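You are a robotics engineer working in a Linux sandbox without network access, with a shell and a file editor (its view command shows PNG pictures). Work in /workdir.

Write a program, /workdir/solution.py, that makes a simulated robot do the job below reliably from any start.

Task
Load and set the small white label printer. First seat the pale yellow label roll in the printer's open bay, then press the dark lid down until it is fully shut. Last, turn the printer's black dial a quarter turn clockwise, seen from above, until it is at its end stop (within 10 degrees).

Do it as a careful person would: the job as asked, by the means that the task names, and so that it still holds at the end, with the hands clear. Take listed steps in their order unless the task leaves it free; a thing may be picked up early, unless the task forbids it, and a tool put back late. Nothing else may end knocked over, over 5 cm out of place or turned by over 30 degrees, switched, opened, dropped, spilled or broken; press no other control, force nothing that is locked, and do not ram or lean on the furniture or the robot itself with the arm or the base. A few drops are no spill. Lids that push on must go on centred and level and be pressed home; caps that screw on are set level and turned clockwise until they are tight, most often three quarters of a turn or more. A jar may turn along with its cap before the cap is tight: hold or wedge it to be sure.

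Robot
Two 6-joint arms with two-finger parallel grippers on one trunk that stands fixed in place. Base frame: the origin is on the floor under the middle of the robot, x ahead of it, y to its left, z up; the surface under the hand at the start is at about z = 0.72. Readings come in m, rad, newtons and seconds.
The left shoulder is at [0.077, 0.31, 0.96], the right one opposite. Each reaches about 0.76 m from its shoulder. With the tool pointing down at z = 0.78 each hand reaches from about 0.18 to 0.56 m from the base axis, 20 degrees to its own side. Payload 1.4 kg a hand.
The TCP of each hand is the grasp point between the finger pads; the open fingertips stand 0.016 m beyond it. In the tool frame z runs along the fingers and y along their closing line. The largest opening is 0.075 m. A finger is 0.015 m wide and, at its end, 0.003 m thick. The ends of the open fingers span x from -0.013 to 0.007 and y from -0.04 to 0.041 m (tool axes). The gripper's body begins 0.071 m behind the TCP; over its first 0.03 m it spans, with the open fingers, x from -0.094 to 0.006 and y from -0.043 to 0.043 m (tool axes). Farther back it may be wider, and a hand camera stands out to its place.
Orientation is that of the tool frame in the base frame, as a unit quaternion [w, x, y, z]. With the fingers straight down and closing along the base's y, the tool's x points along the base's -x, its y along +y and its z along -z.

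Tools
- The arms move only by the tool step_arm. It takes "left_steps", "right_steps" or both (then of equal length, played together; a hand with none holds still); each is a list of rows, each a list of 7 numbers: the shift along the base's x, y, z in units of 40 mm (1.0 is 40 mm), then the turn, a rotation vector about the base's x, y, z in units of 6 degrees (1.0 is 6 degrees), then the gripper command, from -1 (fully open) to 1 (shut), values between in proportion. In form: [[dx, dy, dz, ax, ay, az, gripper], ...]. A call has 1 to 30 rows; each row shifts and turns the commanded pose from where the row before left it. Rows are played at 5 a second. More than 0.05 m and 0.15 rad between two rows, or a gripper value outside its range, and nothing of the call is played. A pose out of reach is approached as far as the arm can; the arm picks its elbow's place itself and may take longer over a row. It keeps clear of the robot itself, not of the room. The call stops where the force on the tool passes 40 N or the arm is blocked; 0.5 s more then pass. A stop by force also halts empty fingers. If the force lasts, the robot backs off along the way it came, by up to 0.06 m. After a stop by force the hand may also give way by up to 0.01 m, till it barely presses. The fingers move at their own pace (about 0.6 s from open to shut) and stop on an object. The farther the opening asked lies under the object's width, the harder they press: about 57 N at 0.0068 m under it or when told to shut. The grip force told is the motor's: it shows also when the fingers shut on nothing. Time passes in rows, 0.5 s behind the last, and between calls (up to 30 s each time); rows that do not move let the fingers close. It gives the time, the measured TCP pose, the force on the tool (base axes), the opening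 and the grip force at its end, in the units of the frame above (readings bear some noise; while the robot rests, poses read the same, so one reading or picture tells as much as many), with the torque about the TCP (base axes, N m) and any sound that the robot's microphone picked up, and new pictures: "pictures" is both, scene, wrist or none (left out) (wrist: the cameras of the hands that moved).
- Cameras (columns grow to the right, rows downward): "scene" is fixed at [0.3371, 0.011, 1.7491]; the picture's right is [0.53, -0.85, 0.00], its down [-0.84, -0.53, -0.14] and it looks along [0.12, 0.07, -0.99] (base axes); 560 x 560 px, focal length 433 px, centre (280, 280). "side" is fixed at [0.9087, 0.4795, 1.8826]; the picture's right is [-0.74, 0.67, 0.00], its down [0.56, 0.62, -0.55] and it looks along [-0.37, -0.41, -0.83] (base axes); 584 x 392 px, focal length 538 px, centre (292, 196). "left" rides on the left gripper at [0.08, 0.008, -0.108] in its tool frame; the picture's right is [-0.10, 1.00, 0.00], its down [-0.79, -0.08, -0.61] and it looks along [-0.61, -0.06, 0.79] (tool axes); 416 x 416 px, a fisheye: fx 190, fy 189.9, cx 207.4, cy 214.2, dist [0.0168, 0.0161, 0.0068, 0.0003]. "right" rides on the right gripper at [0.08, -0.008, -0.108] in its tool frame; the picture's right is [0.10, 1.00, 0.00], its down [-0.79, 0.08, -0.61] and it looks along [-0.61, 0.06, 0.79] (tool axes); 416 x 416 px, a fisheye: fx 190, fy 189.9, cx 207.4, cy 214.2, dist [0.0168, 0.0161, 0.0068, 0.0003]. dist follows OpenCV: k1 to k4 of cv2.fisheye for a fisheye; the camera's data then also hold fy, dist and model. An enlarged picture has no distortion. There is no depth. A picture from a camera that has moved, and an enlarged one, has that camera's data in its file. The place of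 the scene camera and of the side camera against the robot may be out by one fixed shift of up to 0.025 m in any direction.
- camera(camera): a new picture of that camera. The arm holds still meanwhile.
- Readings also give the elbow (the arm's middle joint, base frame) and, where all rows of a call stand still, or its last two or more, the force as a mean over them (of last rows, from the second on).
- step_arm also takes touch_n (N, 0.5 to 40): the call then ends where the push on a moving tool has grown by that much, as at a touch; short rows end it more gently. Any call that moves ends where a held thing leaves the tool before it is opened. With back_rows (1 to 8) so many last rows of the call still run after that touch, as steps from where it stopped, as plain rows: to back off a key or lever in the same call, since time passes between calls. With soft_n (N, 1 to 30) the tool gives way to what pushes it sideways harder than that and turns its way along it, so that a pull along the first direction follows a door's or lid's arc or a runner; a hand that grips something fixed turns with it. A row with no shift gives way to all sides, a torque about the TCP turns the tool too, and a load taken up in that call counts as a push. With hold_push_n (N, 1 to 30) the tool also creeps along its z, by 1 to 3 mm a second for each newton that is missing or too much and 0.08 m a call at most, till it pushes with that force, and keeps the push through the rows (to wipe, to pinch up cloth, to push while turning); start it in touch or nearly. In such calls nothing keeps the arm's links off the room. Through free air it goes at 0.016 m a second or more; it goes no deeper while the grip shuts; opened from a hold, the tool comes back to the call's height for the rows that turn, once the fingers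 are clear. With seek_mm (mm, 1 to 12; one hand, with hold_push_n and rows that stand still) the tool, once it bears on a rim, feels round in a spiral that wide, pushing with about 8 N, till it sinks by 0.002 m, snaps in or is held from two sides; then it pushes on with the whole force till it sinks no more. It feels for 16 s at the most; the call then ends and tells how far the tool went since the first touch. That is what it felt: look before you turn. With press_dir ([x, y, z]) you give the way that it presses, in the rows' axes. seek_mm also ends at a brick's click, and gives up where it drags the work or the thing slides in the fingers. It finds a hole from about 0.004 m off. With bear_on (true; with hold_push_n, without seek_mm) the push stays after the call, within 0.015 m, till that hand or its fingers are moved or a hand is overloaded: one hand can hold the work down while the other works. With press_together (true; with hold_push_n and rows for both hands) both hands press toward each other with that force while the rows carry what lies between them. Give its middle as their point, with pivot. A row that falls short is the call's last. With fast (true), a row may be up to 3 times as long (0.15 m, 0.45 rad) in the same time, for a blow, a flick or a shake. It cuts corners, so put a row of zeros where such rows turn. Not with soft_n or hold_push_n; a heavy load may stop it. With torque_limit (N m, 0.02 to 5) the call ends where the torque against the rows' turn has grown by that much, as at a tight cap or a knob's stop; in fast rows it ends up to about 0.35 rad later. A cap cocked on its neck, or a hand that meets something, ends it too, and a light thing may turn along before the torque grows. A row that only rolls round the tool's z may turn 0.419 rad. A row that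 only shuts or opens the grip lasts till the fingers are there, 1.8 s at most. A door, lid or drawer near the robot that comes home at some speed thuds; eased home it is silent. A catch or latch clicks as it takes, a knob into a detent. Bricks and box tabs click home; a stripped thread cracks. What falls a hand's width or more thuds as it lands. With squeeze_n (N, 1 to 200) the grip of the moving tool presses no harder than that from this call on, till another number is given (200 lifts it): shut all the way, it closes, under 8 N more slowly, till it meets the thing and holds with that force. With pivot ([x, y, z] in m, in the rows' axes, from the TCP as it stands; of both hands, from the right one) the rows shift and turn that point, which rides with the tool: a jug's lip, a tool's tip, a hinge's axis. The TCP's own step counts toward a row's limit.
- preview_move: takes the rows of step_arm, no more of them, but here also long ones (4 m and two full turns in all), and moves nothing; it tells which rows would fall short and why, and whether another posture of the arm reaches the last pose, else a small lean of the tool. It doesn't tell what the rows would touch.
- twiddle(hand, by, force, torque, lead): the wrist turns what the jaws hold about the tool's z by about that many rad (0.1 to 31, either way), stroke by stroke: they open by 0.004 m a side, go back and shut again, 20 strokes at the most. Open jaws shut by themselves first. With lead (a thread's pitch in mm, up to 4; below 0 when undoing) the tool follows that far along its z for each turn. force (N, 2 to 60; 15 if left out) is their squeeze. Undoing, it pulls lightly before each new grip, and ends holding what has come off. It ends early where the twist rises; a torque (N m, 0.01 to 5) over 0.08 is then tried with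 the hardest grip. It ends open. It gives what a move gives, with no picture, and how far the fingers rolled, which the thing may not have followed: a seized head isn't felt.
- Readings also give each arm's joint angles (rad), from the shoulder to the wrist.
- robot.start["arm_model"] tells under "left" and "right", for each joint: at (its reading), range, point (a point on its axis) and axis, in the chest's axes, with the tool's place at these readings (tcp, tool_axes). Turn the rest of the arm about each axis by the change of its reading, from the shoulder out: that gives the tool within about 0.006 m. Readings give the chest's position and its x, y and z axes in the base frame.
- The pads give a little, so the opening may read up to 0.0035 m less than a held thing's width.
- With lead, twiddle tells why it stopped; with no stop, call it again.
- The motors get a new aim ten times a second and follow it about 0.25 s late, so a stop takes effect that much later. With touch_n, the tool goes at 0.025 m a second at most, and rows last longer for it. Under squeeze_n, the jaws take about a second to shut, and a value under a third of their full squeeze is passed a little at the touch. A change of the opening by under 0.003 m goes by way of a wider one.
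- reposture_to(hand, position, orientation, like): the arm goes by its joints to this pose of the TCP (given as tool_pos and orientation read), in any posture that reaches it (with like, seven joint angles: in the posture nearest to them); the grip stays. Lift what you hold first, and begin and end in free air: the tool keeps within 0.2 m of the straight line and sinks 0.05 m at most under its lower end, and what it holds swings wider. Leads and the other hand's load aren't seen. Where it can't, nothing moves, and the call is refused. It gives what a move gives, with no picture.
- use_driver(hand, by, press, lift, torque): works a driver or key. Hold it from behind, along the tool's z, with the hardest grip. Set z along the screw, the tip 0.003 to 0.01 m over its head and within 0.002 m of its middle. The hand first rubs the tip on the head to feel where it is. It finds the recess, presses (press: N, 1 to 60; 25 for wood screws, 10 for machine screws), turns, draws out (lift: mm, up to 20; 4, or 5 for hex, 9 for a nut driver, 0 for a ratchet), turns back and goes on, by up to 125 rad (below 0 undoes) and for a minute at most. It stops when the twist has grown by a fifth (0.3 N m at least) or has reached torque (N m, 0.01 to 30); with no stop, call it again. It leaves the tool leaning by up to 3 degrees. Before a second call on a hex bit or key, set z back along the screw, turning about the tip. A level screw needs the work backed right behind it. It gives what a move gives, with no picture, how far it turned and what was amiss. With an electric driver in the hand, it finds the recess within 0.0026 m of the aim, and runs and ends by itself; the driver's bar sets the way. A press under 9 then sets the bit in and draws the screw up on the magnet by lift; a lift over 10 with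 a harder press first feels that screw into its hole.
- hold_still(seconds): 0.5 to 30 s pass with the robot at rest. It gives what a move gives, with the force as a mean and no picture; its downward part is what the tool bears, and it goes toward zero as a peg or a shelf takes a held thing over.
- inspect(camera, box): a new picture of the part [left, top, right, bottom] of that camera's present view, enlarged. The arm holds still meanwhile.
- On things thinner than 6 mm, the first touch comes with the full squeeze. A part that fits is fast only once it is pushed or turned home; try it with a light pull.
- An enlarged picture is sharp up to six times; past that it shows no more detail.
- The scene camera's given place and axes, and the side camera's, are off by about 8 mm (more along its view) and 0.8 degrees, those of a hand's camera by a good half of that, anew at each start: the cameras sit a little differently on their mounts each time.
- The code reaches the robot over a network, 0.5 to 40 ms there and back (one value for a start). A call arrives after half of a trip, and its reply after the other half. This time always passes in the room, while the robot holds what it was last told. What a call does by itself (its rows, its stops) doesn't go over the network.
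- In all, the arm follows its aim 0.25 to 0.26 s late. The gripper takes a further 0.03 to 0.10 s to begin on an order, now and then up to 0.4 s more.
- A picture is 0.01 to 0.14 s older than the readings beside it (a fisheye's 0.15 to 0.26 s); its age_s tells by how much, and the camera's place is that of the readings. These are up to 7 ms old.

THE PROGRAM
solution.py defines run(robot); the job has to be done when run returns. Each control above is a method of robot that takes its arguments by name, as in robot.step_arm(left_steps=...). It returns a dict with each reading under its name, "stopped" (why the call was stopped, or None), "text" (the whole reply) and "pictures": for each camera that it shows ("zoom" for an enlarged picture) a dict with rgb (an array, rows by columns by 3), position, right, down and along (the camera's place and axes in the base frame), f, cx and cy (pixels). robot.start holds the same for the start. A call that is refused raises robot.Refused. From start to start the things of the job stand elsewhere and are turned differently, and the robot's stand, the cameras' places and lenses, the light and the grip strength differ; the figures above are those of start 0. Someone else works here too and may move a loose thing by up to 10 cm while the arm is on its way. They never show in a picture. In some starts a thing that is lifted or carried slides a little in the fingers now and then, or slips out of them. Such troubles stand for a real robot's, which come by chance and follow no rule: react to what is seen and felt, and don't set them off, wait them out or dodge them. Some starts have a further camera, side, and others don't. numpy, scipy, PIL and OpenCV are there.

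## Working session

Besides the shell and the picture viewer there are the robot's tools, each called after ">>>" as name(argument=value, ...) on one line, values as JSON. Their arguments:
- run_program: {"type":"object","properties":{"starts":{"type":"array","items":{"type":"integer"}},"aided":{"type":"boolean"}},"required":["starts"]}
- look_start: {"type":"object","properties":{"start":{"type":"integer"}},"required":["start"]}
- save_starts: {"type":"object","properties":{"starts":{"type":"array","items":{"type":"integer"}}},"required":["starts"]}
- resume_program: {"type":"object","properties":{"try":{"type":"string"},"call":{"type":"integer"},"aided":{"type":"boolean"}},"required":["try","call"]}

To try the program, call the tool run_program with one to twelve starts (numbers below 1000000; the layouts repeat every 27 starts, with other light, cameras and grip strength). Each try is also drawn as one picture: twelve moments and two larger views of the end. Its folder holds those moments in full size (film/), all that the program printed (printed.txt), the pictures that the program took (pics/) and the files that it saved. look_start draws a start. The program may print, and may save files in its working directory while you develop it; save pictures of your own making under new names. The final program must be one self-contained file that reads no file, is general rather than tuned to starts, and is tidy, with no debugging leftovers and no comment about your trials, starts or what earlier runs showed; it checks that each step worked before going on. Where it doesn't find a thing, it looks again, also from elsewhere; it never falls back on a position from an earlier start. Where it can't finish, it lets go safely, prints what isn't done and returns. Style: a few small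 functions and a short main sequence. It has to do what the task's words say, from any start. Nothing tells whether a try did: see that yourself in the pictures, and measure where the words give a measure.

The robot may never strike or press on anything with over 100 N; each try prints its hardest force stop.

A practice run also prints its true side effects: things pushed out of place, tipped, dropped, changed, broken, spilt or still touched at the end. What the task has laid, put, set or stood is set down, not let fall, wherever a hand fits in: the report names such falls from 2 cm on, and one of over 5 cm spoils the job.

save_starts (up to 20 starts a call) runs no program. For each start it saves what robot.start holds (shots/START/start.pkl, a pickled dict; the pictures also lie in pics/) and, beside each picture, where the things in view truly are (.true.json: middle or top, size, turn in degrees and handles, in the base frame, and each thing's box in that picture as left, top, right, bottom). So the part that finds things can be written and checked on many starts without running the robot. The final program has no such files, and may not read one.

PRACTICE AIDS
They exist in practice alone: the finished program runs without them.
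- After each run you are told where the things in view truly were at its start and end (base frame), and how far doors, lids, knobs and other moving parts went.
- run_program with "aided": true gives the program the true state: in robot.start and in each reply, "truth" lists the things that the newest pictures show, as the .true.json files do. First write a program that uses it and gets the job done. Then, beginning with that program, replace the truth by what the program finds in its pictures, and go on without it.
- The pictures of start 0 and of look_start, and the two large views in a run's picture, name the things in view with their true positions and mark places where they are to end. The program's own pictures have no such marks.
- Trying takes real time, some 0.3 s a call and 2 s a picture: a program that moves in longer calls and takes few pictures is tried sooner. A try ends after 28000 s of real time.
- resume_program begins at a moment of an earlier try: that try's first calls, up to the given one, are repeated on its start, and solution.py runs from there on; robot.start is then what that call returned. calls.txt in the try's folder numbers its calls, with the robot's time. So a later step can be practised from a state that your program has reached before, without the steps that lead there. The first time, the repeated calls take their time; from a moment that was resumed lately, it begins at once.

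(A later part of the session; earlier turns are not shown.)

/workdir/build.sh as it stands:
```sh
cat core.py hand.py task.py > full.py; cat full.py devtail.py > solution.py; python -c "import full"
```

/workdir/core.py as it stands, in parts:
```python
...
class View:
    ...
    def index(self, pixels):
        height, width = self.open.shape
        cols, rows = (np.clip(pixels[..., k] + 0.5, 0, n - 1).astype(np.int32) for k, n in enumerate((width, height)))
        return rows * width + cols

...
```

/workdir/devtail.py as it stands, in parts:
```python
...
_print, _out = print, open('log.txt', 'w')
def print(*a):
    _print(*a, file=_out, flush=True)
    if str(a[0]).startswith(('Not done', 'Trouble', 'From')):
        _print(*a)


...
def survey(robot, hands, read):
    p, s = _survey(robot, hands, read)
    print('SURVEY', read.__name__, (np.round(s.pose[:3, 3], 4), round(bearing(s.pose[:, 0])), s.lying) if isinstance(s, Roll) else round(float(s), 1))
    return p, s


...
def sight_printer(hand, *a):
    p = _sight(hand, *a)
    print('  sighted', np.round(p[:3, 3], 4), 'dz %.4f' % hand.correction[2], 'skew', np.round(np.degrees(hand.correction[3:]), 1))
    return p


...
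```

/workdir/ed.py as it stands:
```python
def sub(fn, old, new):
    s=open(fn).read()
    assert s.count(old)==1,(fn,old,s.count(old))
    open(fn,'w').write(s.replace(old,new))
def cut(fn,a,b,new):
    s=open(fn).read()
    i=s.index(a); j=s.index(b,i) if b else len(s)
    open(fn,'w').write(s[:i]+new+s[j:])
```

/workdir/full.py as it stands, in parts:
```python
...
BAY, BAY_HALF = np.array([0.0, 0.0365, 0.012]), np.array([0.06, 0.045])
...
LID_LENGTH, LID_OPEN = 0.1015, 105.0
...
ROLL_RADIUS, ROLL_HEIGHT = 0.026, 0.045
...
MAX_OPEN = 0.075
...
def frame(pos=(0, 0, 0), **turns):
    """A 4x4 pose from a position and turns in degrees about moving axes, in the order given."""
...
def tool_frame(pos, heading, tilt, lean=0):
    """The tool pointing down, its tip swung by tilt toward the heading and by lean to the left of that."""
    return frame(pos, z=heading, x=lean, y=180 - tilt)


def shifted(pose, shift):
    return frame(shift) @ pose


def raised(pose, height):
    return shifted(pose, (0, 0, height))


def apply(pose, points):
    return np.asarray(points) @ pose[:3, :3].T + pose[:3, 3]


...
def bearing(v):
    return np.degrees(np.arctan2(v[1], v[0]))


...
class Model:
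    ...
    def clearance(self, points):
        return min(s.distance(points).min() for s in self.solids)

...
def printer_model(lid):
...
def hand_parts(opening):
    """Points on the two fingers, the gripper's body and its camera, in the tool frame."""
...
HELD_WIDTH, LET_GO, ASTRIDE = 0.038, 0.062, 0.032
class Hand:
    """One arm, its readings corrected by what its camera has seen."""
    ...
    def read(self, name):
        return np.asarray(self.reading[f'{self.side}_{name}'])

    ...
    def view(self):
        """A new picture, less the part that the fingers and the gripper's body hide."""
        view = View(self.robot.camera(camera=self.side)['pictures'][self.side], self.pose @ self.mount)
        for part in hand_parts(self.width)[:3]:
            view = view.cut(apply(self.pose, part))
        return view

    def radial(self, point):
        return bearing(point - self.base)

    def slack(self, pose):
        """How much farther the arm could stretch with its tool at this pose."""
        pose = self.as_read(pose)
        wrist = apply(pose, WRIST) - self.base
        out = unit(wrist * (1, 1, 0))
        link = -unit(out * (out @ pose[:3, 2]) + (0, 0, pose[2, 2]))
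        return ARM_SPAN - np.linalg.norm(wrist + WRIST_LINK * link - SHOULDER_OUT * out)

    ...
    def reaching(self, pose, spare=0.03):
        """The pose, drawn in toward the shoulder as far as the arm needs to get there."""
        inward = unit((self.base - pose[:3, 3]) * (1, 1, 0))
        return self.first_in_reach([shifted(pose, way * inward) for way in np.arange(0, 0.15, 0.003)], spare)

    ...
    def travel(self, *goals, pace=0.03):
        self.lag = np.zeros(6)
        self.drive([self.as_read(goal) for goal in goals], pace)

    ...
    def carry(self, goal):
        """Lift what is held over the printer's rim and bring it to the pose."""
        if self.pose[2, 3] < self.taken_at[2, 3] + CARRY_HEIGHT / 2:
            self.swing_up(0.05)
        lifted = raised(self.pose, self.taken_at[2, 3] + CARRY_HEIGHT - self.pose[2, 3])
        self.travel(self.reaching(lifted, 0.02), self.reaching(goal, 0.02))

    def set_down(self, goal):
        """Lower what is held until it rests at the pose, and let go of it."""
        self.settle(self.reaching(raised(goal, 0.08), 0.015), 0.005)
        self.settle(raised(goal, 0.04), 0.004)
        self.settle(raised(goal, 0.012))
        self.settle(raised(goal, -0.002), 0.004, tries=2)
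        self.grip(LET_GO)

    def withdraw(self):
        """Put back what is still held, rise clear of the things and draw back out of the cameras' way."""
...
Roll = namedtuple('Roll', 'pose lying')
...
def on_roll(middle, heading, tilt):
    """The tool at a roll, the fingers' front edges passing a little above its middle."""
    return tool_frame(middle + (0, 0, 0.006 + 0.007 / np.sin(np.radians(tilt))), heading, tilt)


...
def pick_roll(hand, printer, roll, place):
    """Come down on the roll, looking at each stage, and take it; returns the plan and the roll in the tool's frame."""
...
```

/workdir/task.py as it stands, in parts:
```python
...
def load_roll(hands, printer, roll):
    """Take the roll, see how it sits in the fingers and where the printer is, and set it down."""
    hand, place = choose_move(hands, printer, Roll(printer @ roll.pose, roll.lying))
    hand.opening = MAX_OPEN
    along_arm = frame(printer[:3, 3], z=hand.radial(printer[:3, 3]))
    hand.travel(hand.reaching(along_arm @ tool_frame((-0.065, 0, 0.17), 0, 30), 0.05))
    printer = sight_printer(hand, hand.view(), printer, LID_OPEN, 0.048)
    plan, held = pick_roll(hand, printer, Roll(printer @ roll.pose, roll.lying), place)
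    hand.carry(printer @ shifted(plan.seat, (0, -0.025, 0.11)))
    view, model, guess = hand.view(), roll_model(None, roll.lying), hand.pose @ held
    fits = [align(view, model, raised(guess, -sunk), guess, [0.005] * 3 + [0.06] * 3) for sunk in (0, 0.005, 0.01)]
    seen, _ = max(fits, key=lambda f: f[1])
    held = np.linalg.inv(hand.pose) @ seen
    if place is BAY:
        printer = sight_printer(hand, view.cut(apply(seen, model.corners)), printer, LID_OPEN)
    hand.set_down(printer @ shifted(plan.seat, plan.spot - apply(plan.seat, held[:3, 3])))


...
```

View /workdir/runs/028_start1017/film.png

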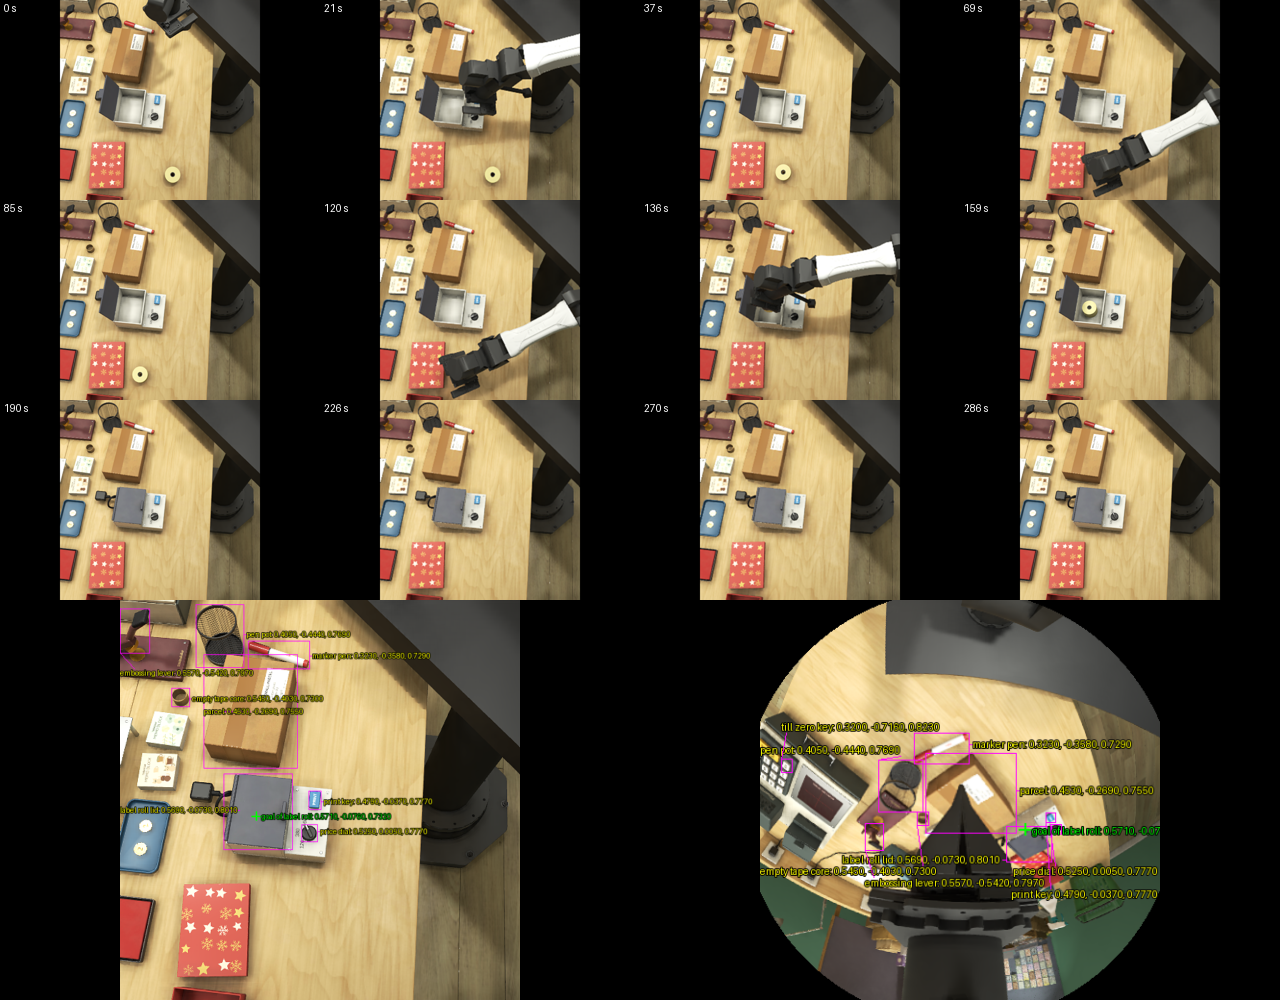

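```bash
cd /workdir && export OMP_NUM_THREADS=1 OPENBLAS_NUM_THREADS=1 && cat > probe_near.py <<'E'


_run2 = run


def run(robot):
    hands = Hand(robot, 'left'), Hand(robot, 'right')
    hand = hands[0]
    for attempt in range(5):
        try:
            for h in hands:
                h.withdraw()
            printer, roll = survey(robot, hands, read_roll)
            hand.opening = MAX_OPEN
            along_arm = frame(printer[:3, 3], z=hand.radial(printer[:3, 3]))
            hand.travel(hand.reaching(along_arm @ tool_frame((-0.065, 0, 0.17), 0, 30), 0.05))
            printer = sight_printer(hand, hand.view(), printer, LID_OPEN, 0.048)
            plan, held = pick_roll(hand, printer, Roll(printer @ roll.pose, False), BAY)
            tilt = np.degrees(np.arccos(-plan.grasp[2, 2]))
            rng = np.random.default_rng(int(abs(printer[0, 3]) * 1e6))
            obstacles = printer_model(LID_OPEN)
            best = None
            for k in range(4000):
                spot = np.array([rng.uniform(-0.13, 0.06), rng.uniform(-0.14, -0.01), 0.0225])
                if rng.random() < 0.7:
                    spot[0] = rng.uniform(-0.13, -0.09)
                gap = obstacles.clearance(spot[None]) - ROLL_RADIUS
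                if not 0.006 < gap < 0.018:
                    continue
                pose = on_roll(spot, hand.radial(apply(printer, spot)) - bearing(printer[:, 0]) + rng.uniform(-45, 45), tilt)
                room = obstacles.clearance(apply(pose, np.vstack(hand_parts(LET_GO))))
                if room > 0.003 and hand.slack(printer @ pose) > 0.012:
                    best = pose, spot, gap
                    break
            pose, spot, gap = best
            hand.carry(printer @ raised(pose, 0.12))
            hand.set_down(printer @ shifted(pose, spot - apply(pose, held[:3, 3])))
            hand.withdraw()
            _print('prelude done', np.round(spot, 3), 'gap %.3f' % gap)
            print('PRELUDE DONE')
            break
        except Trouble as t:
            _print('prelude', t)
    globals()['Hand'] = lambda robot, side: hands[side == 'right']
    _run2(robot)
E
cat full.py devtail.py probe_near.py > solution.py; python -c "import solution"
```

```text
(no output)
```

>>> run_program(starts=[41,43,45,46,49,52], aided=true)

```text
start 41: the program ran to its end; ended at 277 s after 96 calls; force stops 0; side effects: none; picture: runs/029_start41/film.png
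truly, at the start (base frame, m): label roll middle [0.537, 0.145, 0.742], turned 124.0 degrees; label roll bay top [0.501, -0.076, 0.732], turned -135.0 degrees; label roll lid middle [0.545, -0.121, 0.855], turned to 105.0 degrees (shut 0.0, open 105.0); price dial middle [0.455, 0.005, 0.777], turned to -30.0 degrees (shut -60.0, open 60.0); print key middle [0.408, -0.037, 0.777], slid to -0.0 (shut 0.0, open 0.002); parcel middle [0.382, -0.269, 0.755], turned -138.0 degrees; price label printer middle [0.475, -0.05, 0.759], turned -135.0 degrees; price label printer cord middle [0.539, -0.145, 0.751]; marker pen middle [0.253, -0.358, 0.729], turned -60.0 degrees; price label printer plug middle [0.558, -0.191, 0.741], turned -135.0 degrees; pen pot middle [0.334, -0.444, 0.769], turned -135.0 degrees; empty tape core middle [0.474, -0.403, 0.73], turned -135.0 degrees; memo block middle [0.536, -0.352, 0.731], turned -138.0 degrees; memo block middle [0.6, -0.288, 0.731], turned -131.0 degrees
truly, at the end (base frame, m): label roll middle [0.498, -0.079, 0.754], turned 139.0 degrees; label roll lid middle [0.496, -0.074, 0.801], turned to -0.0 degrees (shut 0.0, open 105.0); price dial middle [0.456, 0.006, 0.777], turned to 60.0 degrees (shut -60.0, open 60.0); marker pen middle [0.253, -0.358, 0.729], turned -60.0 degrees; pen pot middle [0.334, -0.444, 0.769], turned -135.0 degrees; parcel middle [0.382, -0.269, 0.755], turned -138.0 degrees; empty tape core middle [0.474, -0.403, 0.73], turned -135.0 degrees; embossing lever middle [0.486, -0.542, 0.797], turned to -30.0 degrees (shut -30.0, open 0.0); memo block middle [0.536, -0.352, 0.731], turned -138.0 degrees; print key middle [0.408, -0.035, 0.777], slid to -0.0 (shut 0.0, open 0.002); embossing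 press middle [0.476, -0.532, 0.743], turned -135.0 degrees; price label printer plug middle [0.558, -0.191, 0.741], turned -132.0 degrees; price label printer cord middle [0.537, -0.147, 0.751]; till zero key middle [0.249, -0.716, 0.823], slid to -0.0 (shut 0.0, open 0.002); price label printer middle [0.474, -0.051, 0.759], turned -137.0 degrees; memo block middle [0.6, -0.288, 0.731], turned -131.0 degrees
truly, parts that move: label roll lid turns from 0 (shut) to 105 (open) degrees: 105 at the start, -0 to 105 on the way, -0 at the end; price dial turns from -60 (shut) to 60 (open) degrees: -30 at the start, -30.2 to 60 on the way, 60 at the end; print key slides from 0 (shut) to 2 (open) mm: -0 at the start, -0 to -0 on the way, -0 at the end; embossing lever turns from -30 (shut) to 0 (open) degrees: -30 at the start, -30 to -30 on the way, -30 at the end; till zero key slides from 0 (shut) to 2 (open) mm: -0 at the start, -0 to -0 on the way, -0 at the end; sealer arm turns from -18 (shut) to 0 (open) degrees: -18 at the start, -18 to -18 on the way, -18 at the end
prelude done [-0.104 -0.114  0.022] gap 0.013
Trouble: the roll is not where it was

start 43: the program ran to its end; ended at 239 s after 89 calls; force stops 0; side effects: none; picture: runs/029_start43/film.png
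truly, at the start (base frame, m): label roll middle [0.438, 0.117, 0.742], turned -167.0 degrees; label roll bay top [0.536, -0.112, 0.732], turned -135.0 degrees; label roll lid middle [0.58, -0.156, 0.855], turned to 105.0 degrees (shut 0.0, open 105.0); price dial middle [0.49, -0.03, 0.777], turned to -30.0 degrees (shut -60.0, open 60.0); print key middle [0.443, -0.073, 0.777], slid to -0.0 (shut 0.0, open 0.002); parcel middle [0.417, -0.304, 0.755], turned -138.0 degrees; marker pen middle [0.288, -0.394, 0.729], turned -60.0 degrees; price label printer middle [0.51, -0.086, 0.759], turned -135.0 degrees; price label printer cord middle [0.574, -0.18, 0.751]; pen pot middle [0.369, -0.479, 0.769], turned -135.0 degrees; price label printer plug middle [0.594, -0.226, 0.741], turned -135.0 degrees; empty tape core middle [0.509, -0.438, 0.73], turned -135.0 degrees; memo block middle [0.571, -0.387, 0.731], turned -138.0 degrees
truly, at the end (base frame, m): label roll middle [0.544, -0.112, 0.754], turned 178.0 degrees; label roll bay top [0.536, -0.112, 0.732], turned -135.0 degrees; label roll lid middle [0.533, -0.109, 0.801], turned to -0.0 degrees (shut 0.0, open 105.0); price dial middle [0.49, -0.03, 0.777], turned to 58.6 degrees (shut -60.0, open 60.0); marker pen middle [0.288, -0.394, 0.729], turned -60.0 degrees; parcel middle [0.417, -0.304, 0.755], turned -138.0 degrees; pen pot middle [0.369, -0.479, 0.769], turned -135.0 degrees; print key middle [0.443, -0.073, 0.777], slid to -0.0 (shut 0.0, open 0.002); empty tape core middle [0.509, -0.438, 0.73], turned -135.0 degrees; embossing lever middle [0.521, -0.578, 0.797], turned to -30.0 degrees (shut -30.0, open 0.0); memo block middle [0.571, -0.387, 0.731], turned -138.0 degrees; price label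 printer cord middle [0.574, -0.18, 0.751]; price label printer middle [0.51, -0.086, 0.759], turned -135.0 degrees; price label printer plug middle [0.594, -0.226, 0.741], turned -135.0 degrees
truly, parts that move: label roll lid turns from 0 (shut) to 105 (open) degrees: 105 at the start, -0 to 105 on the way, -0 at the end; price dial turns from -60 (shut) to 60 (open) degrees: -30 at the start, -30 to 60 on the way, 58.6 at the end; print key slides from 0 (shut) to 2 (open) mm: -0 at the start, -0 to -0 on the way, -0 at the end; embossing lever turns from -30 (shut) to 0 (open) degrees: -30 at the start, -30 to -30 on the way, -30 at the end; sealer arm turns from -18 (shut) to 0 (open) degrees: -18 at the start, -18 to -18 on the way, -18 at the end
prelude done [-0.106 -0.129  0.022] gap 0.016

start 45: the program ran to its end; ended at 272 s after 97 calls; force stops 0; side effects: none; picture: runs/029_start45/film.png
truly, at the start (base frame, m): label roll middle [0.602, 0.199, 0.742], turned -22.0 degrees; label roll bay top [0.571, -0.076, 0.732], turned -135.0 degrees; label roll lid middle [0.616, -0.121, 0.855], turned to 105.0 degrees (shut 0.0, open 105.0); price dial middle [0.525, 0.005, 0.777], turned to -30.0 degrees (shut -60.0, open 60.0); print key middle [0.479, -0.037, 0.777], slid to -0.0 (shut 0.0, open 0.002); parcel middle [0.453, -0.269, 0.755], turned -138.0 degrees; marker pen middle [0.323, -0.358, 0.729], turned -60.0 degrees; price label printer middle [0.546, -0.05, 0.759], turned -135.0 degrees; price label printer cord middle [0.61, -0.145, 0.751]; pen pot middle [0.405, -0.444, 0.769], turned -135.0 degrees; price label printer plug middle [0.629, -0.191, 0.741], turned -135.0 degrees
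truly, at the end (base frame, m): label roll middle [0.58, -0.076, 0.754], turned -67.0 degrees; label roll bay top [0.571, -0.076, 0.732], turned -135.0 degrees; label roll lid middle [0.569, -0.073, 0.801], turned to -0.0 degrees (shut 0.0, open 105.0); price dial middle [0.525, 0.005, 0.777], turned to 58.4 degrees (shut -60.0, open 60.0); marker pen middle [0.323, -0.358, 0.729], turned -60.0 degrees; pen pot middle [0.405, -0.444, 0.769], turned -135.0 degrees; parcel middle [0.453, -0.269, 0.755], turned -138.0 degrees; empty tape core middle [0.545, -0.403, 0.73], turned -135.0 degrees; embossing lever middle [0.557, -0.542, 0.797], turned to -30.0 degrees (shut -30.0, open 0.0); till zero key middle [0.32, -0.716, 0.823], slid to -0.0 (shut 0.0, open 0.002); print key middle [0.479, -0.037, 0.777], slid to -0.0 (shut 0.0, open 0.002)
truly, parts that move: label roll lid turns from 0 (shut) to 105 (open) degrees: 105 at the start, -0 to 105 on the way, -0 at the end; price dial turns from -60 (shut) to 60 (open) degrees: -30 at the start, -30 to 60 on the way, 58.4 at the end; print key slides from 0 (shut) to 2 (open) mm: -0 at the start, -0 to -0 on the way, -0 at the end; embossing lever turns from -30 (shut) to 0 (open) degrees: -30 at the start, -30 to -30 on the way, -30 at the end; spray bottle trigger turns from 0 (shut) to 20 (open) degrees: -0 at the start, -0 to -0 on the way, -0 at the end; till zero key slides from 0 (shut) to 2 (open) mm: -0 at the start, -0 to -0 on the way, -0 at the end; sealer arm turns from -18 (shut) to 0 (open) degrees: -18 at the start, -18 to -18 on the way, -18 at the end
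prelude the roll is not where it was
prelude done [-0.069 -0.124  0.022] gap 0.012

start 46: the program ran to its end; ended at 337 s after 114 calls; force stops 0; side effects: none; picture: runs/029_start46/film.png
truly, at the start (base frame, m): label roll middle [0.623, 0.114, 0.742], turned -153.0 degrees; label roll bay top [0.607, -0.041, 0.732], turned -135.0 degrees; label roll lid middle [0.651, -0.085, 0.855], turned to 105.0 degrees (shut 0.0, open 105.0); price dial middle [0.561, 0.04, 0.777], turned to -30.0 degrees (shut -60.0, open 60.0); parcel middle [0.488, -0.233, 0.755], turned -138.0 degrees; marker pen middle [0.359, -0.323, 0.729], turned -60.0 degrees; print key middle [0.514, -0.002, 0.777], slid to -0.0 (shut 0.0, open 0.002); pen pot middle [0.44, -0.409, 0.769], turned -135.0 degrees; price label printer middle [0.581, -0.015, 0.759], turned -135.0 degrees; price label printer cord middle [0.645, -0.109, 0.751]; price label printer plug middle [0.664, -0.155, 0.741], turned -135.0 degrees; empty tape core middle [0.58, -0.368, 0.73], turned -135.0 degrees
truly, at the end (base frame, m): label roll middle [0.609, -0.041, 0.754], turned -152.0 degrees; label roll bay top [0.607, -0.041, 0.732], turned -135.0 degrees; label roll lid middle [0.604, -0.038, 0.801], turned to -0.0 degrees (shut 0.0, open 105.0); price dial middle [0.561, 0.04, 0.777], turned to 58.5 degrees (shut -60.0, open 60.0); marker pen middle [0.359, -0.323, 0.729], turned -60.0 degrees; pen pot middle [0.44, -0.409, 0.769], turned -135.0 degrees; parcel middle [0.488, -0.233, 0.755], turned -138.0 degrees; till zero key middle [0.355, -0.68, 0.823], slid to -0.0 (shut 0.0, open 0.002); empty tape core middle [0.58, -0.368, 0.73], turned -135.0 degrees; till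 one key middle [0.377, -0.702, 0.823], slid to -0.0 (shut 0.0, open 0.002); till cash key middle [0.313, -0.723, 0.823], slid to -0.0 (shut 0.0, open 0.002); embossing lever middle [0.592, -0.507, 0.797], turned to -30.0 degrees (shut -30.0, open 0.0)
truly, parts that move: label roll lid turns from 0 (shut) to 105 (open) degrees: 105 at the start, -0 to 105 on the way, -0 at the end; price dial turns from -60 (shut) to 60 (open) degrees: -30 at the start, -30 to 60 on the way, 58.5 at the end; print key slides from 0 (shut) to 2 (open) mm: -0 at the start, -0 to -0 on the way, -0 at the end; till zero key slides from 0 (shut) to 2 (open) mm: -0 at the start, -0 to -0 on the way, -0 at the end; till one key slides from 0 (shut) to 2 (open) mm: -0 at the start, -0 to -0 on the way, -0 at the end; embossing lever turns from -30 (shut) to 0 (open) degrees: -30 at the start, -30 to -30 on the way, -30 at the end; till cash key slides from 0 (shut) to 2 (open) mm: -0 at the start, -0 to -0 on the way, -0 at the end; sealer arm turns from -18 (shut) to 0 (open) degrees: -18 at the start, -18 to -18 on the way, -18 at the end
prelude done [-0.096 -0.124  0.022] gap 0.011
Trouble: the roll is not where it was
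Trouble: the roll slipped out of the fingers

start 49: the program ran to its end; ended at 264 s after 92 calls; force stops 0; side effects: none; picture: runs/029_start49/film.png
truly, at the start (base frame, m): label roll middle [0.58, 0.281, 0.742], turned -153.0 degrees; label roll bay top [0.571, -0.006, 0.732], turned -135.0 degrees; label roll lid middle [0.616, -0.05, 0.855], turned to 105.0 degrees (shut 0.0, open 105.0); price dial middle [0.525, 0.076, 0.777], turned to -30.0 degrees (shut -60.0, open 60.0); parcel middle [0.453, -0.198, 0.755], turned -138.0 degrees; print key middle [0.479, 0.033, 0.777], slid to -0.0 (shut 0.0, open 0.002); marker pen middle [0.323, -0.288, 0.729], turned -60.0 degrees; price label printer middle [0.546, 0.02, 0.759], turned -135.0 degrees; pen pot middle [0.404, -0.373, 0.769], turned -135.0 degrees; price label printer cord middle [0.61, -0.074, 0.751]
truly, at the end (base frame, m): label roll middle [0.568, -0.01, 0.754], turned 97.0 degrees; label roll bay top [0.569, -0.008, 0.732], turned -137.0 degrees; label roll lid middle [0.566, -0.005, 0.801], turned to -0.0 degrees (shut 0.0, open 105.0); price dial middle [0.526, 0.075, 0.777], turned to 60.0 degrees (shut -60.0, open 60.0); marker pen middle [0.323, -0.288, 0.729], turned -60.0 degrees; pen pot middle [0.404, -0.373, 0.769], turned -135.0 degrees; parcel middle [0.453, -0.198, 0.755], turned -138.0 degrees; till zero key middle [0.32, -0.645, 0.823], slid to -0.0 (shut 0.0, open 0.002); till one key middle [0.342, -0.667, 0.823], slid to -0.0 (shut 0.0, open 0.002); embossing lever middle [0.557, -0.472, 0.797], turned to -30.0 degrees (shut -30.0, open 0.0); till cash key middle [0.277, -0.687, 0.823], slid to -0.0 (shut 0.0, open 0.002); empty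 tape core middle [0.544, -0.332, 0.73], turned -135.0 degrees; till two key middle [0.321, -0.687, 0.823], slid to -0.0 (shut 0.0, open 0.002); till four key middle [0.363, -0.689, 0.823], slid to -0.0 (shut 0.0, open 0.002); till three key middle [0.301, -0.708, 0.823], slid to -0.0 (shut 0.0, open 0.002); embossing press middle [0.546, -0.461, 0.743], turned -135.0 degrees
truly, parts that move: label roll lid turns from 0 (shut) to 105 (open) degrees: 105 at the start, -0 to 105 on the way, -0 at the end; price dial turns from -60 (shut) to 60 (open) degrees: -30 at the start, -31.7 to 60 on the way, 60 at the end; print key slides from 0 (shut) to 2 (open) mm: -0 at the start, -0 to -0 on the way, -0 at the end; till zero key slides from 0 (shut) to 2 (open) mm: -0 at the start, -0 to -0 on the way, -0 at the end; till one key slides from 0 (shut) to 2 (open) mm: -0 at the start, -0 to -0 on the way, -0 at the end; embossing lever turns from -30 (shut) to 0 (open) degrees: -30 at the start, -30 to -30 on the way, -30 at the end; till cash key slides from 0 (shut) to 2 (open) mm: -0 at the start, -0 to -0 on the way, -0 at the end; till two key slides from 0 (shut) to 2 (open) mm: -0 at the start, -0 to -0 on the way, -0 at the end
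prelude done [-0.102 -0.105  0.022] gap 0.011

start 52: the program ran to its end; ended at 232 s after 85 calls; force stops 0; side effects: none; picture: runs/029_start52/film.png
truly, at the start (base frame, m): label roll middle [0.496, 0.258, 0.742], turned -26.0 degrees; label roll bay top [0.536, -0.041, 0.732], turned -135.0 degrees; label roll lid middle [0.58, -0.085, 0.855], turned to 105.0 degrees (shut 0.0, open 105.0); price dial middle [0.49, 0.04, 0.777], turned to -30.0 degrees (shut -60.0, open 60.0); parcel middle [0.417, -0.233, 0.755], turned -138.0 degrees; print key middle [0.443, -0.002, 0.777], slid to -0.0 (shut 0.0, open 0.002); marker pen middle [0.288, -0.323, 0.729], turned -60.0 degrees; price label printer middle [0.51, -0.015, 0.759], turned -135.0 degrees; price label printer cord middle [0.574, -0.109, 0.751]; pen pot middle [0.369, -0.409, 0.769], turned -135.0 degrees; price label printer plug middle [0.594, -0.155, 0.741], turned -135.0 degrees; empty tape core middle [0.509, -0.368, 0.73], turned -135.0 degrees; memo block middle [0.571, -0.317, 0.731], turned -138.0 degrees; memo block middle [0.635, -0.253, 0.731], turned -131.0 degrees
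truly, at the end (base frame, m): label roll middle [0.538, -0.044, 0.754], turned -21.0 degrees; label roll lid middle [0.533, -0.038, 0.801], turned to -0.0 degrees (shut 0.0, open 105.0); price dial middle [0.49, 0.04, 0.777], turned to 60.0 degrees (shut -60.0, open 60.0); marker pen middle [0.288, -0.323, 0.729], turned -60.0 degrees; pen pot middle [0.369, -0.409, 0.769], turned -135.0 degrees; parcel middle [0.417, -0.233, 0.755], turned -138.0 degrees; empty tape core middle [0.509, -0.368, 0.73], turned -135.0 degrees; embossing lever middle [0.521, -0.507, 0.797], turned to -30.0 degrees (shut -30.0, open 0.0); till zero key middle [0.284, -0.68, 0.823], slid to -0.0 (shut 0.0, open 0.002); till one key middle [0.306, -0.702, 0.823], slid to -0.0 (shut 0.0, open 0.002); embossing press middle [0.511, -0.497, 0.743], turned -135.0 degrees; memo block middle [0.571, -0.317, 0.731], turned -138.0 degrees; till cash key middle [0.242, -0.723, 0.823], slid to -0.0 (shut 0.0, open 0.002); till two key middle [0.286, -0.723, 0.823], slid to -0.0 (shut 0.0, open 0.002); till four key middle [0.328, -0.724, 0.823], slid to -0.0 (shut 0.0, open 0.002); print key middle [0.443, -0.002, 0.777], slid to -0.0 (shut 0.0, open 0.002)
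truly, parts that move: label roll lid turns from 0 (shut) to 105 (open) degrees: 105 at the start, -0 to 105 on the way, -0 at the end; price dial turns from -60 (shut) to 60 (open) degrees: -30 at the start, -30 to 60 on the way, 60 at the end; print key slides from 0 (shut) to 2 (open) mm: -0 at the start, -0 to -0 on the way, -0 at the end; embossing lever turns from -30 (shut) to 0 (open) degrees: -30 at the start, -30 to -30 on the way, -30 at the end; till zero key slides from 0 (shut) to 2 (open) mm: -0 at the start, -0 to -0 on the way, -0 at the end; till one key slides from 0 (shut) to 2 (open) mm: -0 at the start, -0 to -0 on the way, -0 at the end; till four key slides from 0 (shut) to 2 (open) mm: -0 at the start, -0 to -0 on the way, -0 at the end; till cash key slides from 0 (shut) to 2 (open) mm: -0 at the start, -0 to -0 on the way, -0 at the end
prelude done [-0.101 -0.13   0.022] gap 0.018
```

```bash
cd /workdir && for d in runs/02[126789]*; do echo -n "$(basename $d) "; grep 'SURVEY read_roll' $d/log.txt | tail -1 | sed -E 's/.*\[(.*)\].*/\1/'; done | awk '{printf "%s(%.0f,%.0f) ", $1, $2*1000,$3*1000-36.5}'; echo; for s in 41 46; do grep -E 'PRELUDE|TRUE|Trouble|roll q.*f 1[89][0-9] |SURVEY' runs/029_start$s/log.txt | sed -E "s/, \('l lid.*//; s/ nh .*//" | sed -n '/PRELUDE/,/Trouble/p' | cut -c1-150; done
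```

```text
021_start17(-5,0) 021_start18(-3,1) 021_start19(-3,-1) 021_start2(-2,-0) 021_start20(-7,3) 021_start21(-7,-1) 021_start3(-5,-2) 021_start36(-7,4) 022_start23(-4,-36) 022_start24(-2,1) 022_start25(-2,-2) 022_start26(1,-2) 022_start27(-2,-1) 022_start28(-6,-36) 022_start32(1,-3) 022_start33(-9,-36) 022_start34(-1,-5) 022_start37(5,-1) 026_start1012(-106,-81) 026_start40(-4,1) 027_start1001(-1,-36) 027_start1003(-4,-1) 027_start1012(2,-2) 028_start1013(-5,-5) 028_start1014(-0,-0) 028_start1015(3,-2) 028_start1016(-1,2) 028_start1017(-4,3) 028_start1018(-3,2) 028_start1019(-3,-1) 028_start1020(-2,6) 028_start1021(-1,-1) 028_start1022(-3,3) 028_start1023(-2,-3) 028_start1024(-2,2) 029_start41(2,-1) 029_start43(-6,3) 029_start45(-6,4) 029_start46(1,6) 029_start49(-1,-36) 029_start52(0,2) 
PRELUDE DONE
   TRUE scene [(' roll', [0.469, 0.107, 0.742], 153.0, 0)
SURVEY read_roll (array([-0.1071, -0.1171,  0.0225]), 135, False)
  find#15 roll q 0.70 [0.4732 0.1073 0.7422] yaw 0.0
  find#16 roll q 0.23 [0.4455 0.0776 0.7778] yaw 0.0
  find#17 roll q 0.07 [0.5167 0.1025 0.7486] yaw 0.0
  find#18 roll q 0.03 [0.4768 0.0947 0.7671] yaw 0.0
Trouble: the roll is not where it was
PRELUDE DONE
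   TRUE scene [(' roll', [0.557, 0.14, 0.742], -133.0, 0)
SURVEY read_roll (array([-0.0927, -0.1267,  0.0225]), 135, False)
  find#13 roll q 0.71 [0.5598 0.1417 0.7438] yaw -0.0
  find#14 roll q 0.07 [0.592  0.1666 0.7536] yaw 0.0
  find#15 roll q 0.07 [0.592  0.1666 0.7536] yaw 0.0
  find#16 roll q 0.05 [0.5907 0.1597 0.7468] yaw 0.0
Trouble: the roll is not where it was
```

```bash
cd /workdir && for d in 022_start23 022_start28 022_start33 027_start1001; do grep -A1 'SURVEY read_roll' runs/$d/log.txt | tail -2 | cut -c1-140; done; python - <<'E'
import glob,re,numpy as np
for f in sorted(glob.glob('/workdir/runs/02[12]*/log.txt')+glob.glob('/workdir/runs/01[5-9]*/log.txt')+glob.glob('/workdir/runs/020*/log.txt')):
    T=[eval(l[l.index('['):]) for l in open(f) if re.match(r'\s+TRUE ',l)]
    T=[{t[0]:t[1:] for t in x} for x in T]
    P=[t['inter'][0] for t in T if 'inter' in t];R=[t[' roll'][0] for t in T if ' roll' in t]
    if not P or not R: continue
    d=np.subtract(R[-1],P[0])[:2];a=np.radians(135);c,s=np.cos(a),np.sin(a)
    x,y=c*d[0]-s*d[1],s*d[0]+c*d[1]-0.0365
    if np.hypot(x,y)>0.011: print(f.split('/')[3],round(x*1000),round(y*1000))
E
```

```text
SURVEY read_roll (array([-0.004 ,  0.0342,  0.0345]), 135, False)
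   TRUE scene [(' roll', [0.54, -0.04, 0.754], -45.0, 0), ('l lid', 105.0), (' dial', -30.0)]
SURVEY read_roll (array([-0.006 ,  0.0396,  0.0345]), 135, False)
   TRUE scene [(' roll', [0.578, -0.076, 0.754], -155.0, 0), ('l lid', 105.0), (' dial', -30.0)]
SURVEY read_roll (array([-0.009 ,  0.0395,  0.0345]), 135, False)
   TRUE scene [(' roll', [0.545, -0.111, 0.754], 130.0, 0), ('l lid', 105.0), (' dial', -30.0), ('inter', [0.51, -0.086, 0.759], -135.0, 0)]
SURVEY read_roll (array([-0.001 ,  0.0328,  0.0345]), 135, False)
   TRUE scene [(' roll', [0.606, -0.039, 0.754], -152.0, 0), ('l lid', 105.0), (' dial', -30.0)]
015_start36 -139 -227
019_start36 -60 -173
021_start21 28 4
```

```bash
cd /workdir && grep -E 'TRUE|Trouble|SURVEY|held' runs/021_start21/log.txt | cut -c1-170 | tail -32; sed -n '/SURVEY read_lid 0/,/SURVEY read_lid 1/p' runs/021_start21/log.txt | cut -c1-220
```

```text
   TRUE scene [(' roll', [0.585, 0.254, 0.742], 76.0, 0), ('l lid', 105.0), (' dial', -30.0)]
SURVEY read_roll (array([-0.2464, -0.1935,  0.0225]), 136, False)
   TRUE left [(' roll', [0.585, 0.254, 0.742], 76.0, 0), ('l lid', 105.0), (' dial', -30.0), ('inter', [0.546, -0.05, 0.759], -135.0, 0)]
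   TRUE left [(' roll', [0.585, 0.254, 0.742], 76.0, 0), ('l lid', 105.0), (' dial', -30.0), ('inter', [0.546, -0.05, 0.759], -135.0, 0)]
   TRUE left [(' roll', [0.585, 0.254, 0.742], 76.0, 0), ('l lid', 105.0), (' dial', -30.0), ('inter', [0.546, -0.05, 0.759], -135.0, 0)]
   TRUE left [(' roll', [0.585, 0.254, 0.742], 76.0, 0), ('l lid', 105.0), (' dial', -30.0), ('inter', [0.546, -0.05, 0.759], -135.0, 0)]
   mv l t 39.7 [0.5879 0.1837 0.8876] err [0. 0. 0.] [0. 0. 0.] lag [0 0 0 0 0 0] F [ 4.2 -1.   0.4] M [-0.06  0.01 -0.06] w 0.0001 36.2 slack 0.103 stopped in row 7 (lef
Trouble: the roll slipped out of the fingers
   TRUE scene [(' roll', [0.597, 0.255, 0.742], 74.0, 0), ('l lid', 105.0), (' dial', -30.0)]
SURVEY read_roll (array([-0.256 , -0.1856,  0.0225]), 136, False)
   TRUE left [(' roll', [0.597, 0.255, 0.742], 74.0, 0), ('l lid', 105.0), (' dial', -30.0), ('inter', [0.546, -0.05, 0.759], -135.0, 0)]
   TRUE left [(' roll', [0.597, 0.255, 0.742], 74.0, 0), ('l lid', 105.0), (' dial', -30.0), ('inter', [0.546, -0.05, 0.759], -135.0, 0)]
   TRUE left [(' roll', [0.597, 0.255, 0.742], 74.0, 0), ('l lid', 105.0), (' dial', -30.0), ('inter', [0.546, -0.05, 0.759], -135.0, 0)]
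   TRUE left [(' roll', [0.597, 0.255, 0.742], 74.0, 0), ('l lid', 105.0), (' dial', -30.0), ('inter', [0.546, -0.05, 0.759], -135.0, 0)]
   TRUE left [(' roll', [0.554, -0.054, 0.861], 39.0, 0), ('l lid', 105.0), (' dial', -30.0), ('inter', [0.546, -0.05, 0.759], -135.0, 0)]
  held#16 share 0.96 [2.2 2.2 0.2 0.8 0.3 0.2]
  held#17 share 0.96 [2.2 2.2 0.2 0.8 0.3 0.2]
  held#18 share 0.37 [ 1.9  2.5 -7.3  1.5  1.2 -0. ]
   TRUE scene [(' roll', [0.576, -0.076, 0.754], 39.0, 0), ('l lid', 105.0), (' dial', -30.0)]
SURVEY read_roll (array([-0.0067,  0.0356,  0.0345]), 136, False)
   TRUE scene [(' roll', [0.576, -0.076, 0.754], 39.0, 0), ('l lid', 105.0), (' dial', -30.0)]
SURVEY read_lid 0.0
   TRUE right [(' roll', [0.576, -0.076, 0.754], 39.0, 0), ('l lid', 105.0), (' dial', -30.0), ('inter', [0.546, -0.05, 0.759], -135.0, 0)]
   TRUE scene [(' roll', [0.555, -0.098, 0.754], 39.0, 0), ('l lid', -0.0), (' dial', -30.0)]
SURVEY read_lid 1.0
   TRUE scene [(' roll', [0.555, -0.098, 0.754], 39.0, 0), ('l lid', -0.0), (' dial', -30.0)]
SURVEY read_dial -32.0
   TRUE left [(' roll', [0.555, -0.098, 0.754], 39.0, 0), ('l lid', -0.0), (' dial', -30.0), ('inter', [0.546, -0.05, 0.759], -135.0, 0)]
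   TRUE left [(' roll', [0.555, -0.098, 0.754], 39.0, 0), ('l lid', -0.0), (' dial', -30.0), ('inter', [0.546, -0.05, 0.759], -135.0, 0)]
   TRUE scene [(' roll', [0.555, -0.098, 0.754], 39.0, 0), ('l lid', -0.0), (' dial', 54.5)]
SURVEY read_dial 55.2
SURVEY read_lid 0.0
   mv r t 113.5 [ 0.4948 -0.1679  0.9426] err [-2.1 -5.6  2.6] [-0.4 -0.1 -1. ] lag [0 0 0 0 0 0] F [-5.1 -1.4 -1.4] M [-0.03  0.01 -0.05] w 0.0 43.4 slack 0.083  
   TRUE right [(' roll', [0.576, -0.076, 0.754], 39.0, 0), ('l lid', 105.0), (' dial', -30.0), ('inter', [0.546, -0.05, 0.759], -135.0, 0)]
  find#25 printer q 0.56 [ 0.5446 -0.049   0.7144] yaw -136.3 nh 1 f 190 cpu 1.3
  sighted [ 0.5455 -0.0513  0.72  ] dz 0.0066 skew [ 0.6 -0.1 -0.9]
   mv r t 116.3 [ 0.5833 -0.1908  0.9599] err [ 1.5 -3.1  4.3] [-0.5 -0.6 -0.8] lag [0 0 0 0 0 0] F [-7.7 -1.4 -1.4] M [-0.01 -0.01 -0.05] w 0.0 43.2 slack 0.030  
   mv r t 117.9 [ 0.6096 -0.1843  0.8922] err [ 1.4 -2.3  6.6] [-0.4 -0.4 -0.7] lag [0 0 0 0 0 0] F [-4.2 -0.4  0. ] M [-0.08  0.04 -0.07] w 0.0 43.8 slack 0.031  
   mv r t 119.0 [ 0.6096 -0.1831  0.8865] err [ 1.4 -1.1  0.9] [-0.1 -0.4 -0.3] lag [-1  2 -5  0  0  1] F [2.1 0.2 1.6] M [-0.02  0.04 -0.04] w 0.0 43.0 slack 0.033  
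   mv r t 124.2 [ 0.5214 -0.0927  0.8407] err [ 1.3 -3.3 -1.7] [-0.4  0.2 -0.1] lag [0 0 0 0 0 0] F [ 2.7 -0.1 -0.3] M [-0.02  0.05  0.06] w 0.0 43.7 slack 0.075  ['heard: thud']
   mv r t 125.3 [ 0.5203 -0.0887  0.8346] err [ 2.9 -2.1  4.8] [-0.1 -0.5 -0.2] lag [0 0 0 0 0 0] F [3.2 0.4 0.9] M [0.01 0.05 0.05] w 0.0 43.7 slack 0.080  
   mv r t 126.4 [ 0.5191 -0.0874  0.832 ] err [ 1.7 -0.8  2.2] [-0.  -0.5 -0.1] lag [-2  2 -4  0  0  0] F [ 0.4 -0.5  1.9] M [-0.02  0.06  0.03] w 0.0 43.3 slack 0.081  
   mv r t 128.1 [ 0.5201 -0.0865  0.824 ] err [ 2.7  0.1 16.2] [ 0.  -0.8 -0.1] lag [-2  2 -4  0  0  0] F [ 1.4 -0.2  7.4] M [-0.01  0.07  0.05] w 0.0 43.0 slack 0.082  
   mv r t 130.2 [ 0.5338 -0.0821  0.8829] err [ -1.9  -3.9 -11.6] [-0.7  1.1 -0.3] lag [-2  2 -4  0  0  0] F [ 1.   0.5 -1.7] M [-0.03  0.    0.03] w 0.0 43.5 slack 0.085  
   mv r t 134.0 [ 0.2532 -0.3313  1.0201] err [ 3.2 -1.3  0.1] [-0.2 -0.3 -0.3] lag [0 0 0 0 0 0] F [1.5 0.6 1.3] M [ 0.03 -0.03 -0.03] w 0.0 43.7 slack 0.150  
   TRUE scene [(' roll', [0.555, -0.098, 0.754], 39.0, 0), ('l lid', -0.0), (' dial', -30.0)]
  find#26 printer q 0.20 [0.3272 0.2213 0.7173] yaw 119.8 nh 18 f 670 cpu 10.6
  find#27 printer q 0.75 [ 0.5261 -0.0484  0.7283] yaw -135.5 nh 18 f 670 cpu 2.5
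  overview#28 scene [ 0.5236 -0.0468  0.7334] yaw -136.0 LID 0.55 1.11
SURVEY read_lid 1.0
```

```bash
cd /workdir && export OMP_NUM_THREADS=1 OPENBLAS_NUM_THREADS=1 && python - <<'E'
from ed import *
sub('task.py','''    """Take the roll, see how it sits in the fingers and where the printer is, and set it down."""''',
'''    """Take the roll, see how it sits in the fingers and, when over the bay, where the printer is; set it down."""''')
E
sh build.sh; cp full.py solution.py; awk 'length>120' solution.py; grep -n '#' solution.py; grep -n 'open(\|pickle\|truth\|import' solution.py; python - <<'E'
import ast,re
src=open('/workdir/solution.py').read()
t=ast.parse(src)
names=set()
for n in ast.walk(t):
    if isinstance(n,(ast.FunctionDef,ast.ClassDef)): names.add(n.name)
for n in t.body:
    if isinstance(n,ast.Assign):
        for x in ast.walk(n.targets[0]):
            if isinstance(x,ast.Name): names.add(x.id)
print('unused:',[n for n in names if len(re.findall(r'\b'+n+r'\b',src))<2])
print('longest:',sorted(((n.end_lineno-n.lineno+1,n.name) for n in ast.walk(t) if isinstance(n,ast.FunctionDef)),reverse=True)[:5])
E
sed -n '/^def sight_printer/,/^# ---.*three steps/p;/^def load_roll/,/^def roll_is_seated/p;/^# ---.*the job$/,$p' solution.py
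```

```text
14:# Printer frame: origin under its middle, x to its right, y toward the hinge, z up.
24:# Tool frame: a finger's sections (z, x of its back edge, thickness) and its outline as the hand's camera sees it.
42:# ---------------------------------------------------------------- geometry
167:# ---------------------------------------------------------------- models of the things
272:# ---------------------------------------------------------------- fitting models to pictures
454:# ---------------------------------------------------------------- the arms
607:# ---------------------------------------------------------------- looking the job over
729:# ---------------------------------------------------------------- the three steps
875:# ---------------------------------------------------------------- the job
2:import copy
3:import itertools
4:from collections import namedtuple
6:import cv2
7:import numpy as np
8:from scipy.ndimage import map_coordinates
9:from scipy.spatial.transform import Rotation
unused: ['run']
longest: [(26, 'turn_dial'), (24, 'plan_move'), (19, 'drive'), (17, 'shut_lid'), (17, 'align')]
def sight_printer(hand, view, printer, lid, reach=0.0):
    """Correct the hand's height and turn by a view of the printer; returns the printer as this hand finds it."""
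    spots, spread = grid(printer[:3, 3], reach, 0.008), [0.015] * 3 + [0.05] * 3
    seen = made_out(find(view, printer_model(lid), spots, [bearing(printer[:, 0])], spread, 3), 0.3, 'printer')
    error = between(hand.read_pose(), printer @ np.linalg.inv(seen) @ hand.pose)
    if abs(error[2]) > 0.035 or np.linalg.norm(error[3:]) > 0.2:
        raise Trouble('the printer does not stand as it did')
    hand.correction = np.r_[0, 0, error[2:]]
    return shifted(printer, -error[:3] * (1, 1, 0))


def sight_roll(hand, printer, roll, within):
    """The roll as the hand's camera finds it within so much of its place; as last seen if the printer hides it."""
    whole, spots = hand.view(), grid(roll.pose[:3, 3], 0.01 + within, 0.005)
    outline = apply(np.linalg.inv(printer) @ roll.pose, roll_model(None, roll.lying).corners)
    if printer_model(LID_OPEN).visible(outline, whole.eye_in(printer)).mean() < 0.4:
        return roll
    settings = (whole, WOOD), (without_printer(whole, printer), WOOD), (whole, SHADE)
    pose, quality = best_fit(find_roll(view, spots, roll.lying, ground, [roll.pose]) for view, ground in settings)
    if quality < 0.2 or np.linalg.norm(between(roll.pose, pose)[:3]) > within:
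        raise Trouble('the roll is not where it was')
    return Roll(frame(pose[:3, 3], z=bearing(pose[:, 0])), roll.lying)


# ---------------------------------------------------------------- the three steps
def load_roll(hands, printer, roll):
    """Take the roll, see how it sits in the fingers and, when over the bay, where the printer is; set it down."""
    hand, place = choose_move(hands, printer, Roll(printer @ roll.pose, roll.lying))
    hand.opening = MAX_OPEN
    along_arm = frame(printer[:3, 3], z=hand.radial(printer[:3, 3]))
    hand.travel(hand.reaching(along_arm @ tool_frame((-0.065, 0, 0.17), 0, 30), 0.05))
    printer = sight_printer(hand, hand.view(), printer, LID_OPEN, 0.048)
    plan, held = pick_roll(hand, printer, Roll(printer @ roll.pose, roll.lying), place)
    hand.carry(printer @ shifted(plan.seat, (0, -0.025, 0.11)))
    view, model, guess = hand.view(), roll_model(None, roll.lying), hand.pose @ held
    fits = [align(view, model, raised(guess, -sunk), guess, [0.005] * 3 + [0.06] * 3) for sunk in (0, 0.005, 0.01)]
    seen, _ = max(fits, key=lambda f: f[1])
    held = np.linalg.inv(hand.pose) @ seen
    if place is BAY:
        printer = sight_printer(hand, view.cut(apply(seen, model.corners)), printer, LID_OPEN)
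    hand.set_down(printer @ shifted(plan.seat, plan.spot - apply(plan.seat, held[:3, 3])))


def roll_is_seated(roll):
# ---------------------------------------------------------------- the job

def carry_out(robot, hands, read, is_done, act, tries):
    """Draw back, look and act on what is seen, until a look shows that the step is done; tells whether it did."""
    for tries_left in range(tries, -1, -1):
        try:
            for hand in hands:
                hand.withdraw()
            printer, state = survey(robot, hands, read)
            if is_done(state):
                return True
            if tries_left:
                act(hands, printer, state)
        except (Trouble, robot.Refused) as trouble:
            print(f'Trouble: {trouble}')
    return False


def run(robot):
    hands = Hand(robot, 'left'), Hand(robot, 'right')
    steps = {'seating the roll': (read_roll, roll_is_seated, load_roll, 12),
             'shutting the lid': (read_lid, bool, shut_lid, 6),
             'turning the dial': (read_dial, lambda dial: dial > DIAL_STOP - 5, turn_dial, 6)}
    for done, step in enumerate(steps.values()):
        if not carry_out(robot, hands, *step):
            print(f'Not done: {", ".join(list(steps)[done:])}.')
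            return
    print('Done: the roll is seated, the lid is shut and the dial is at its stop.')
```

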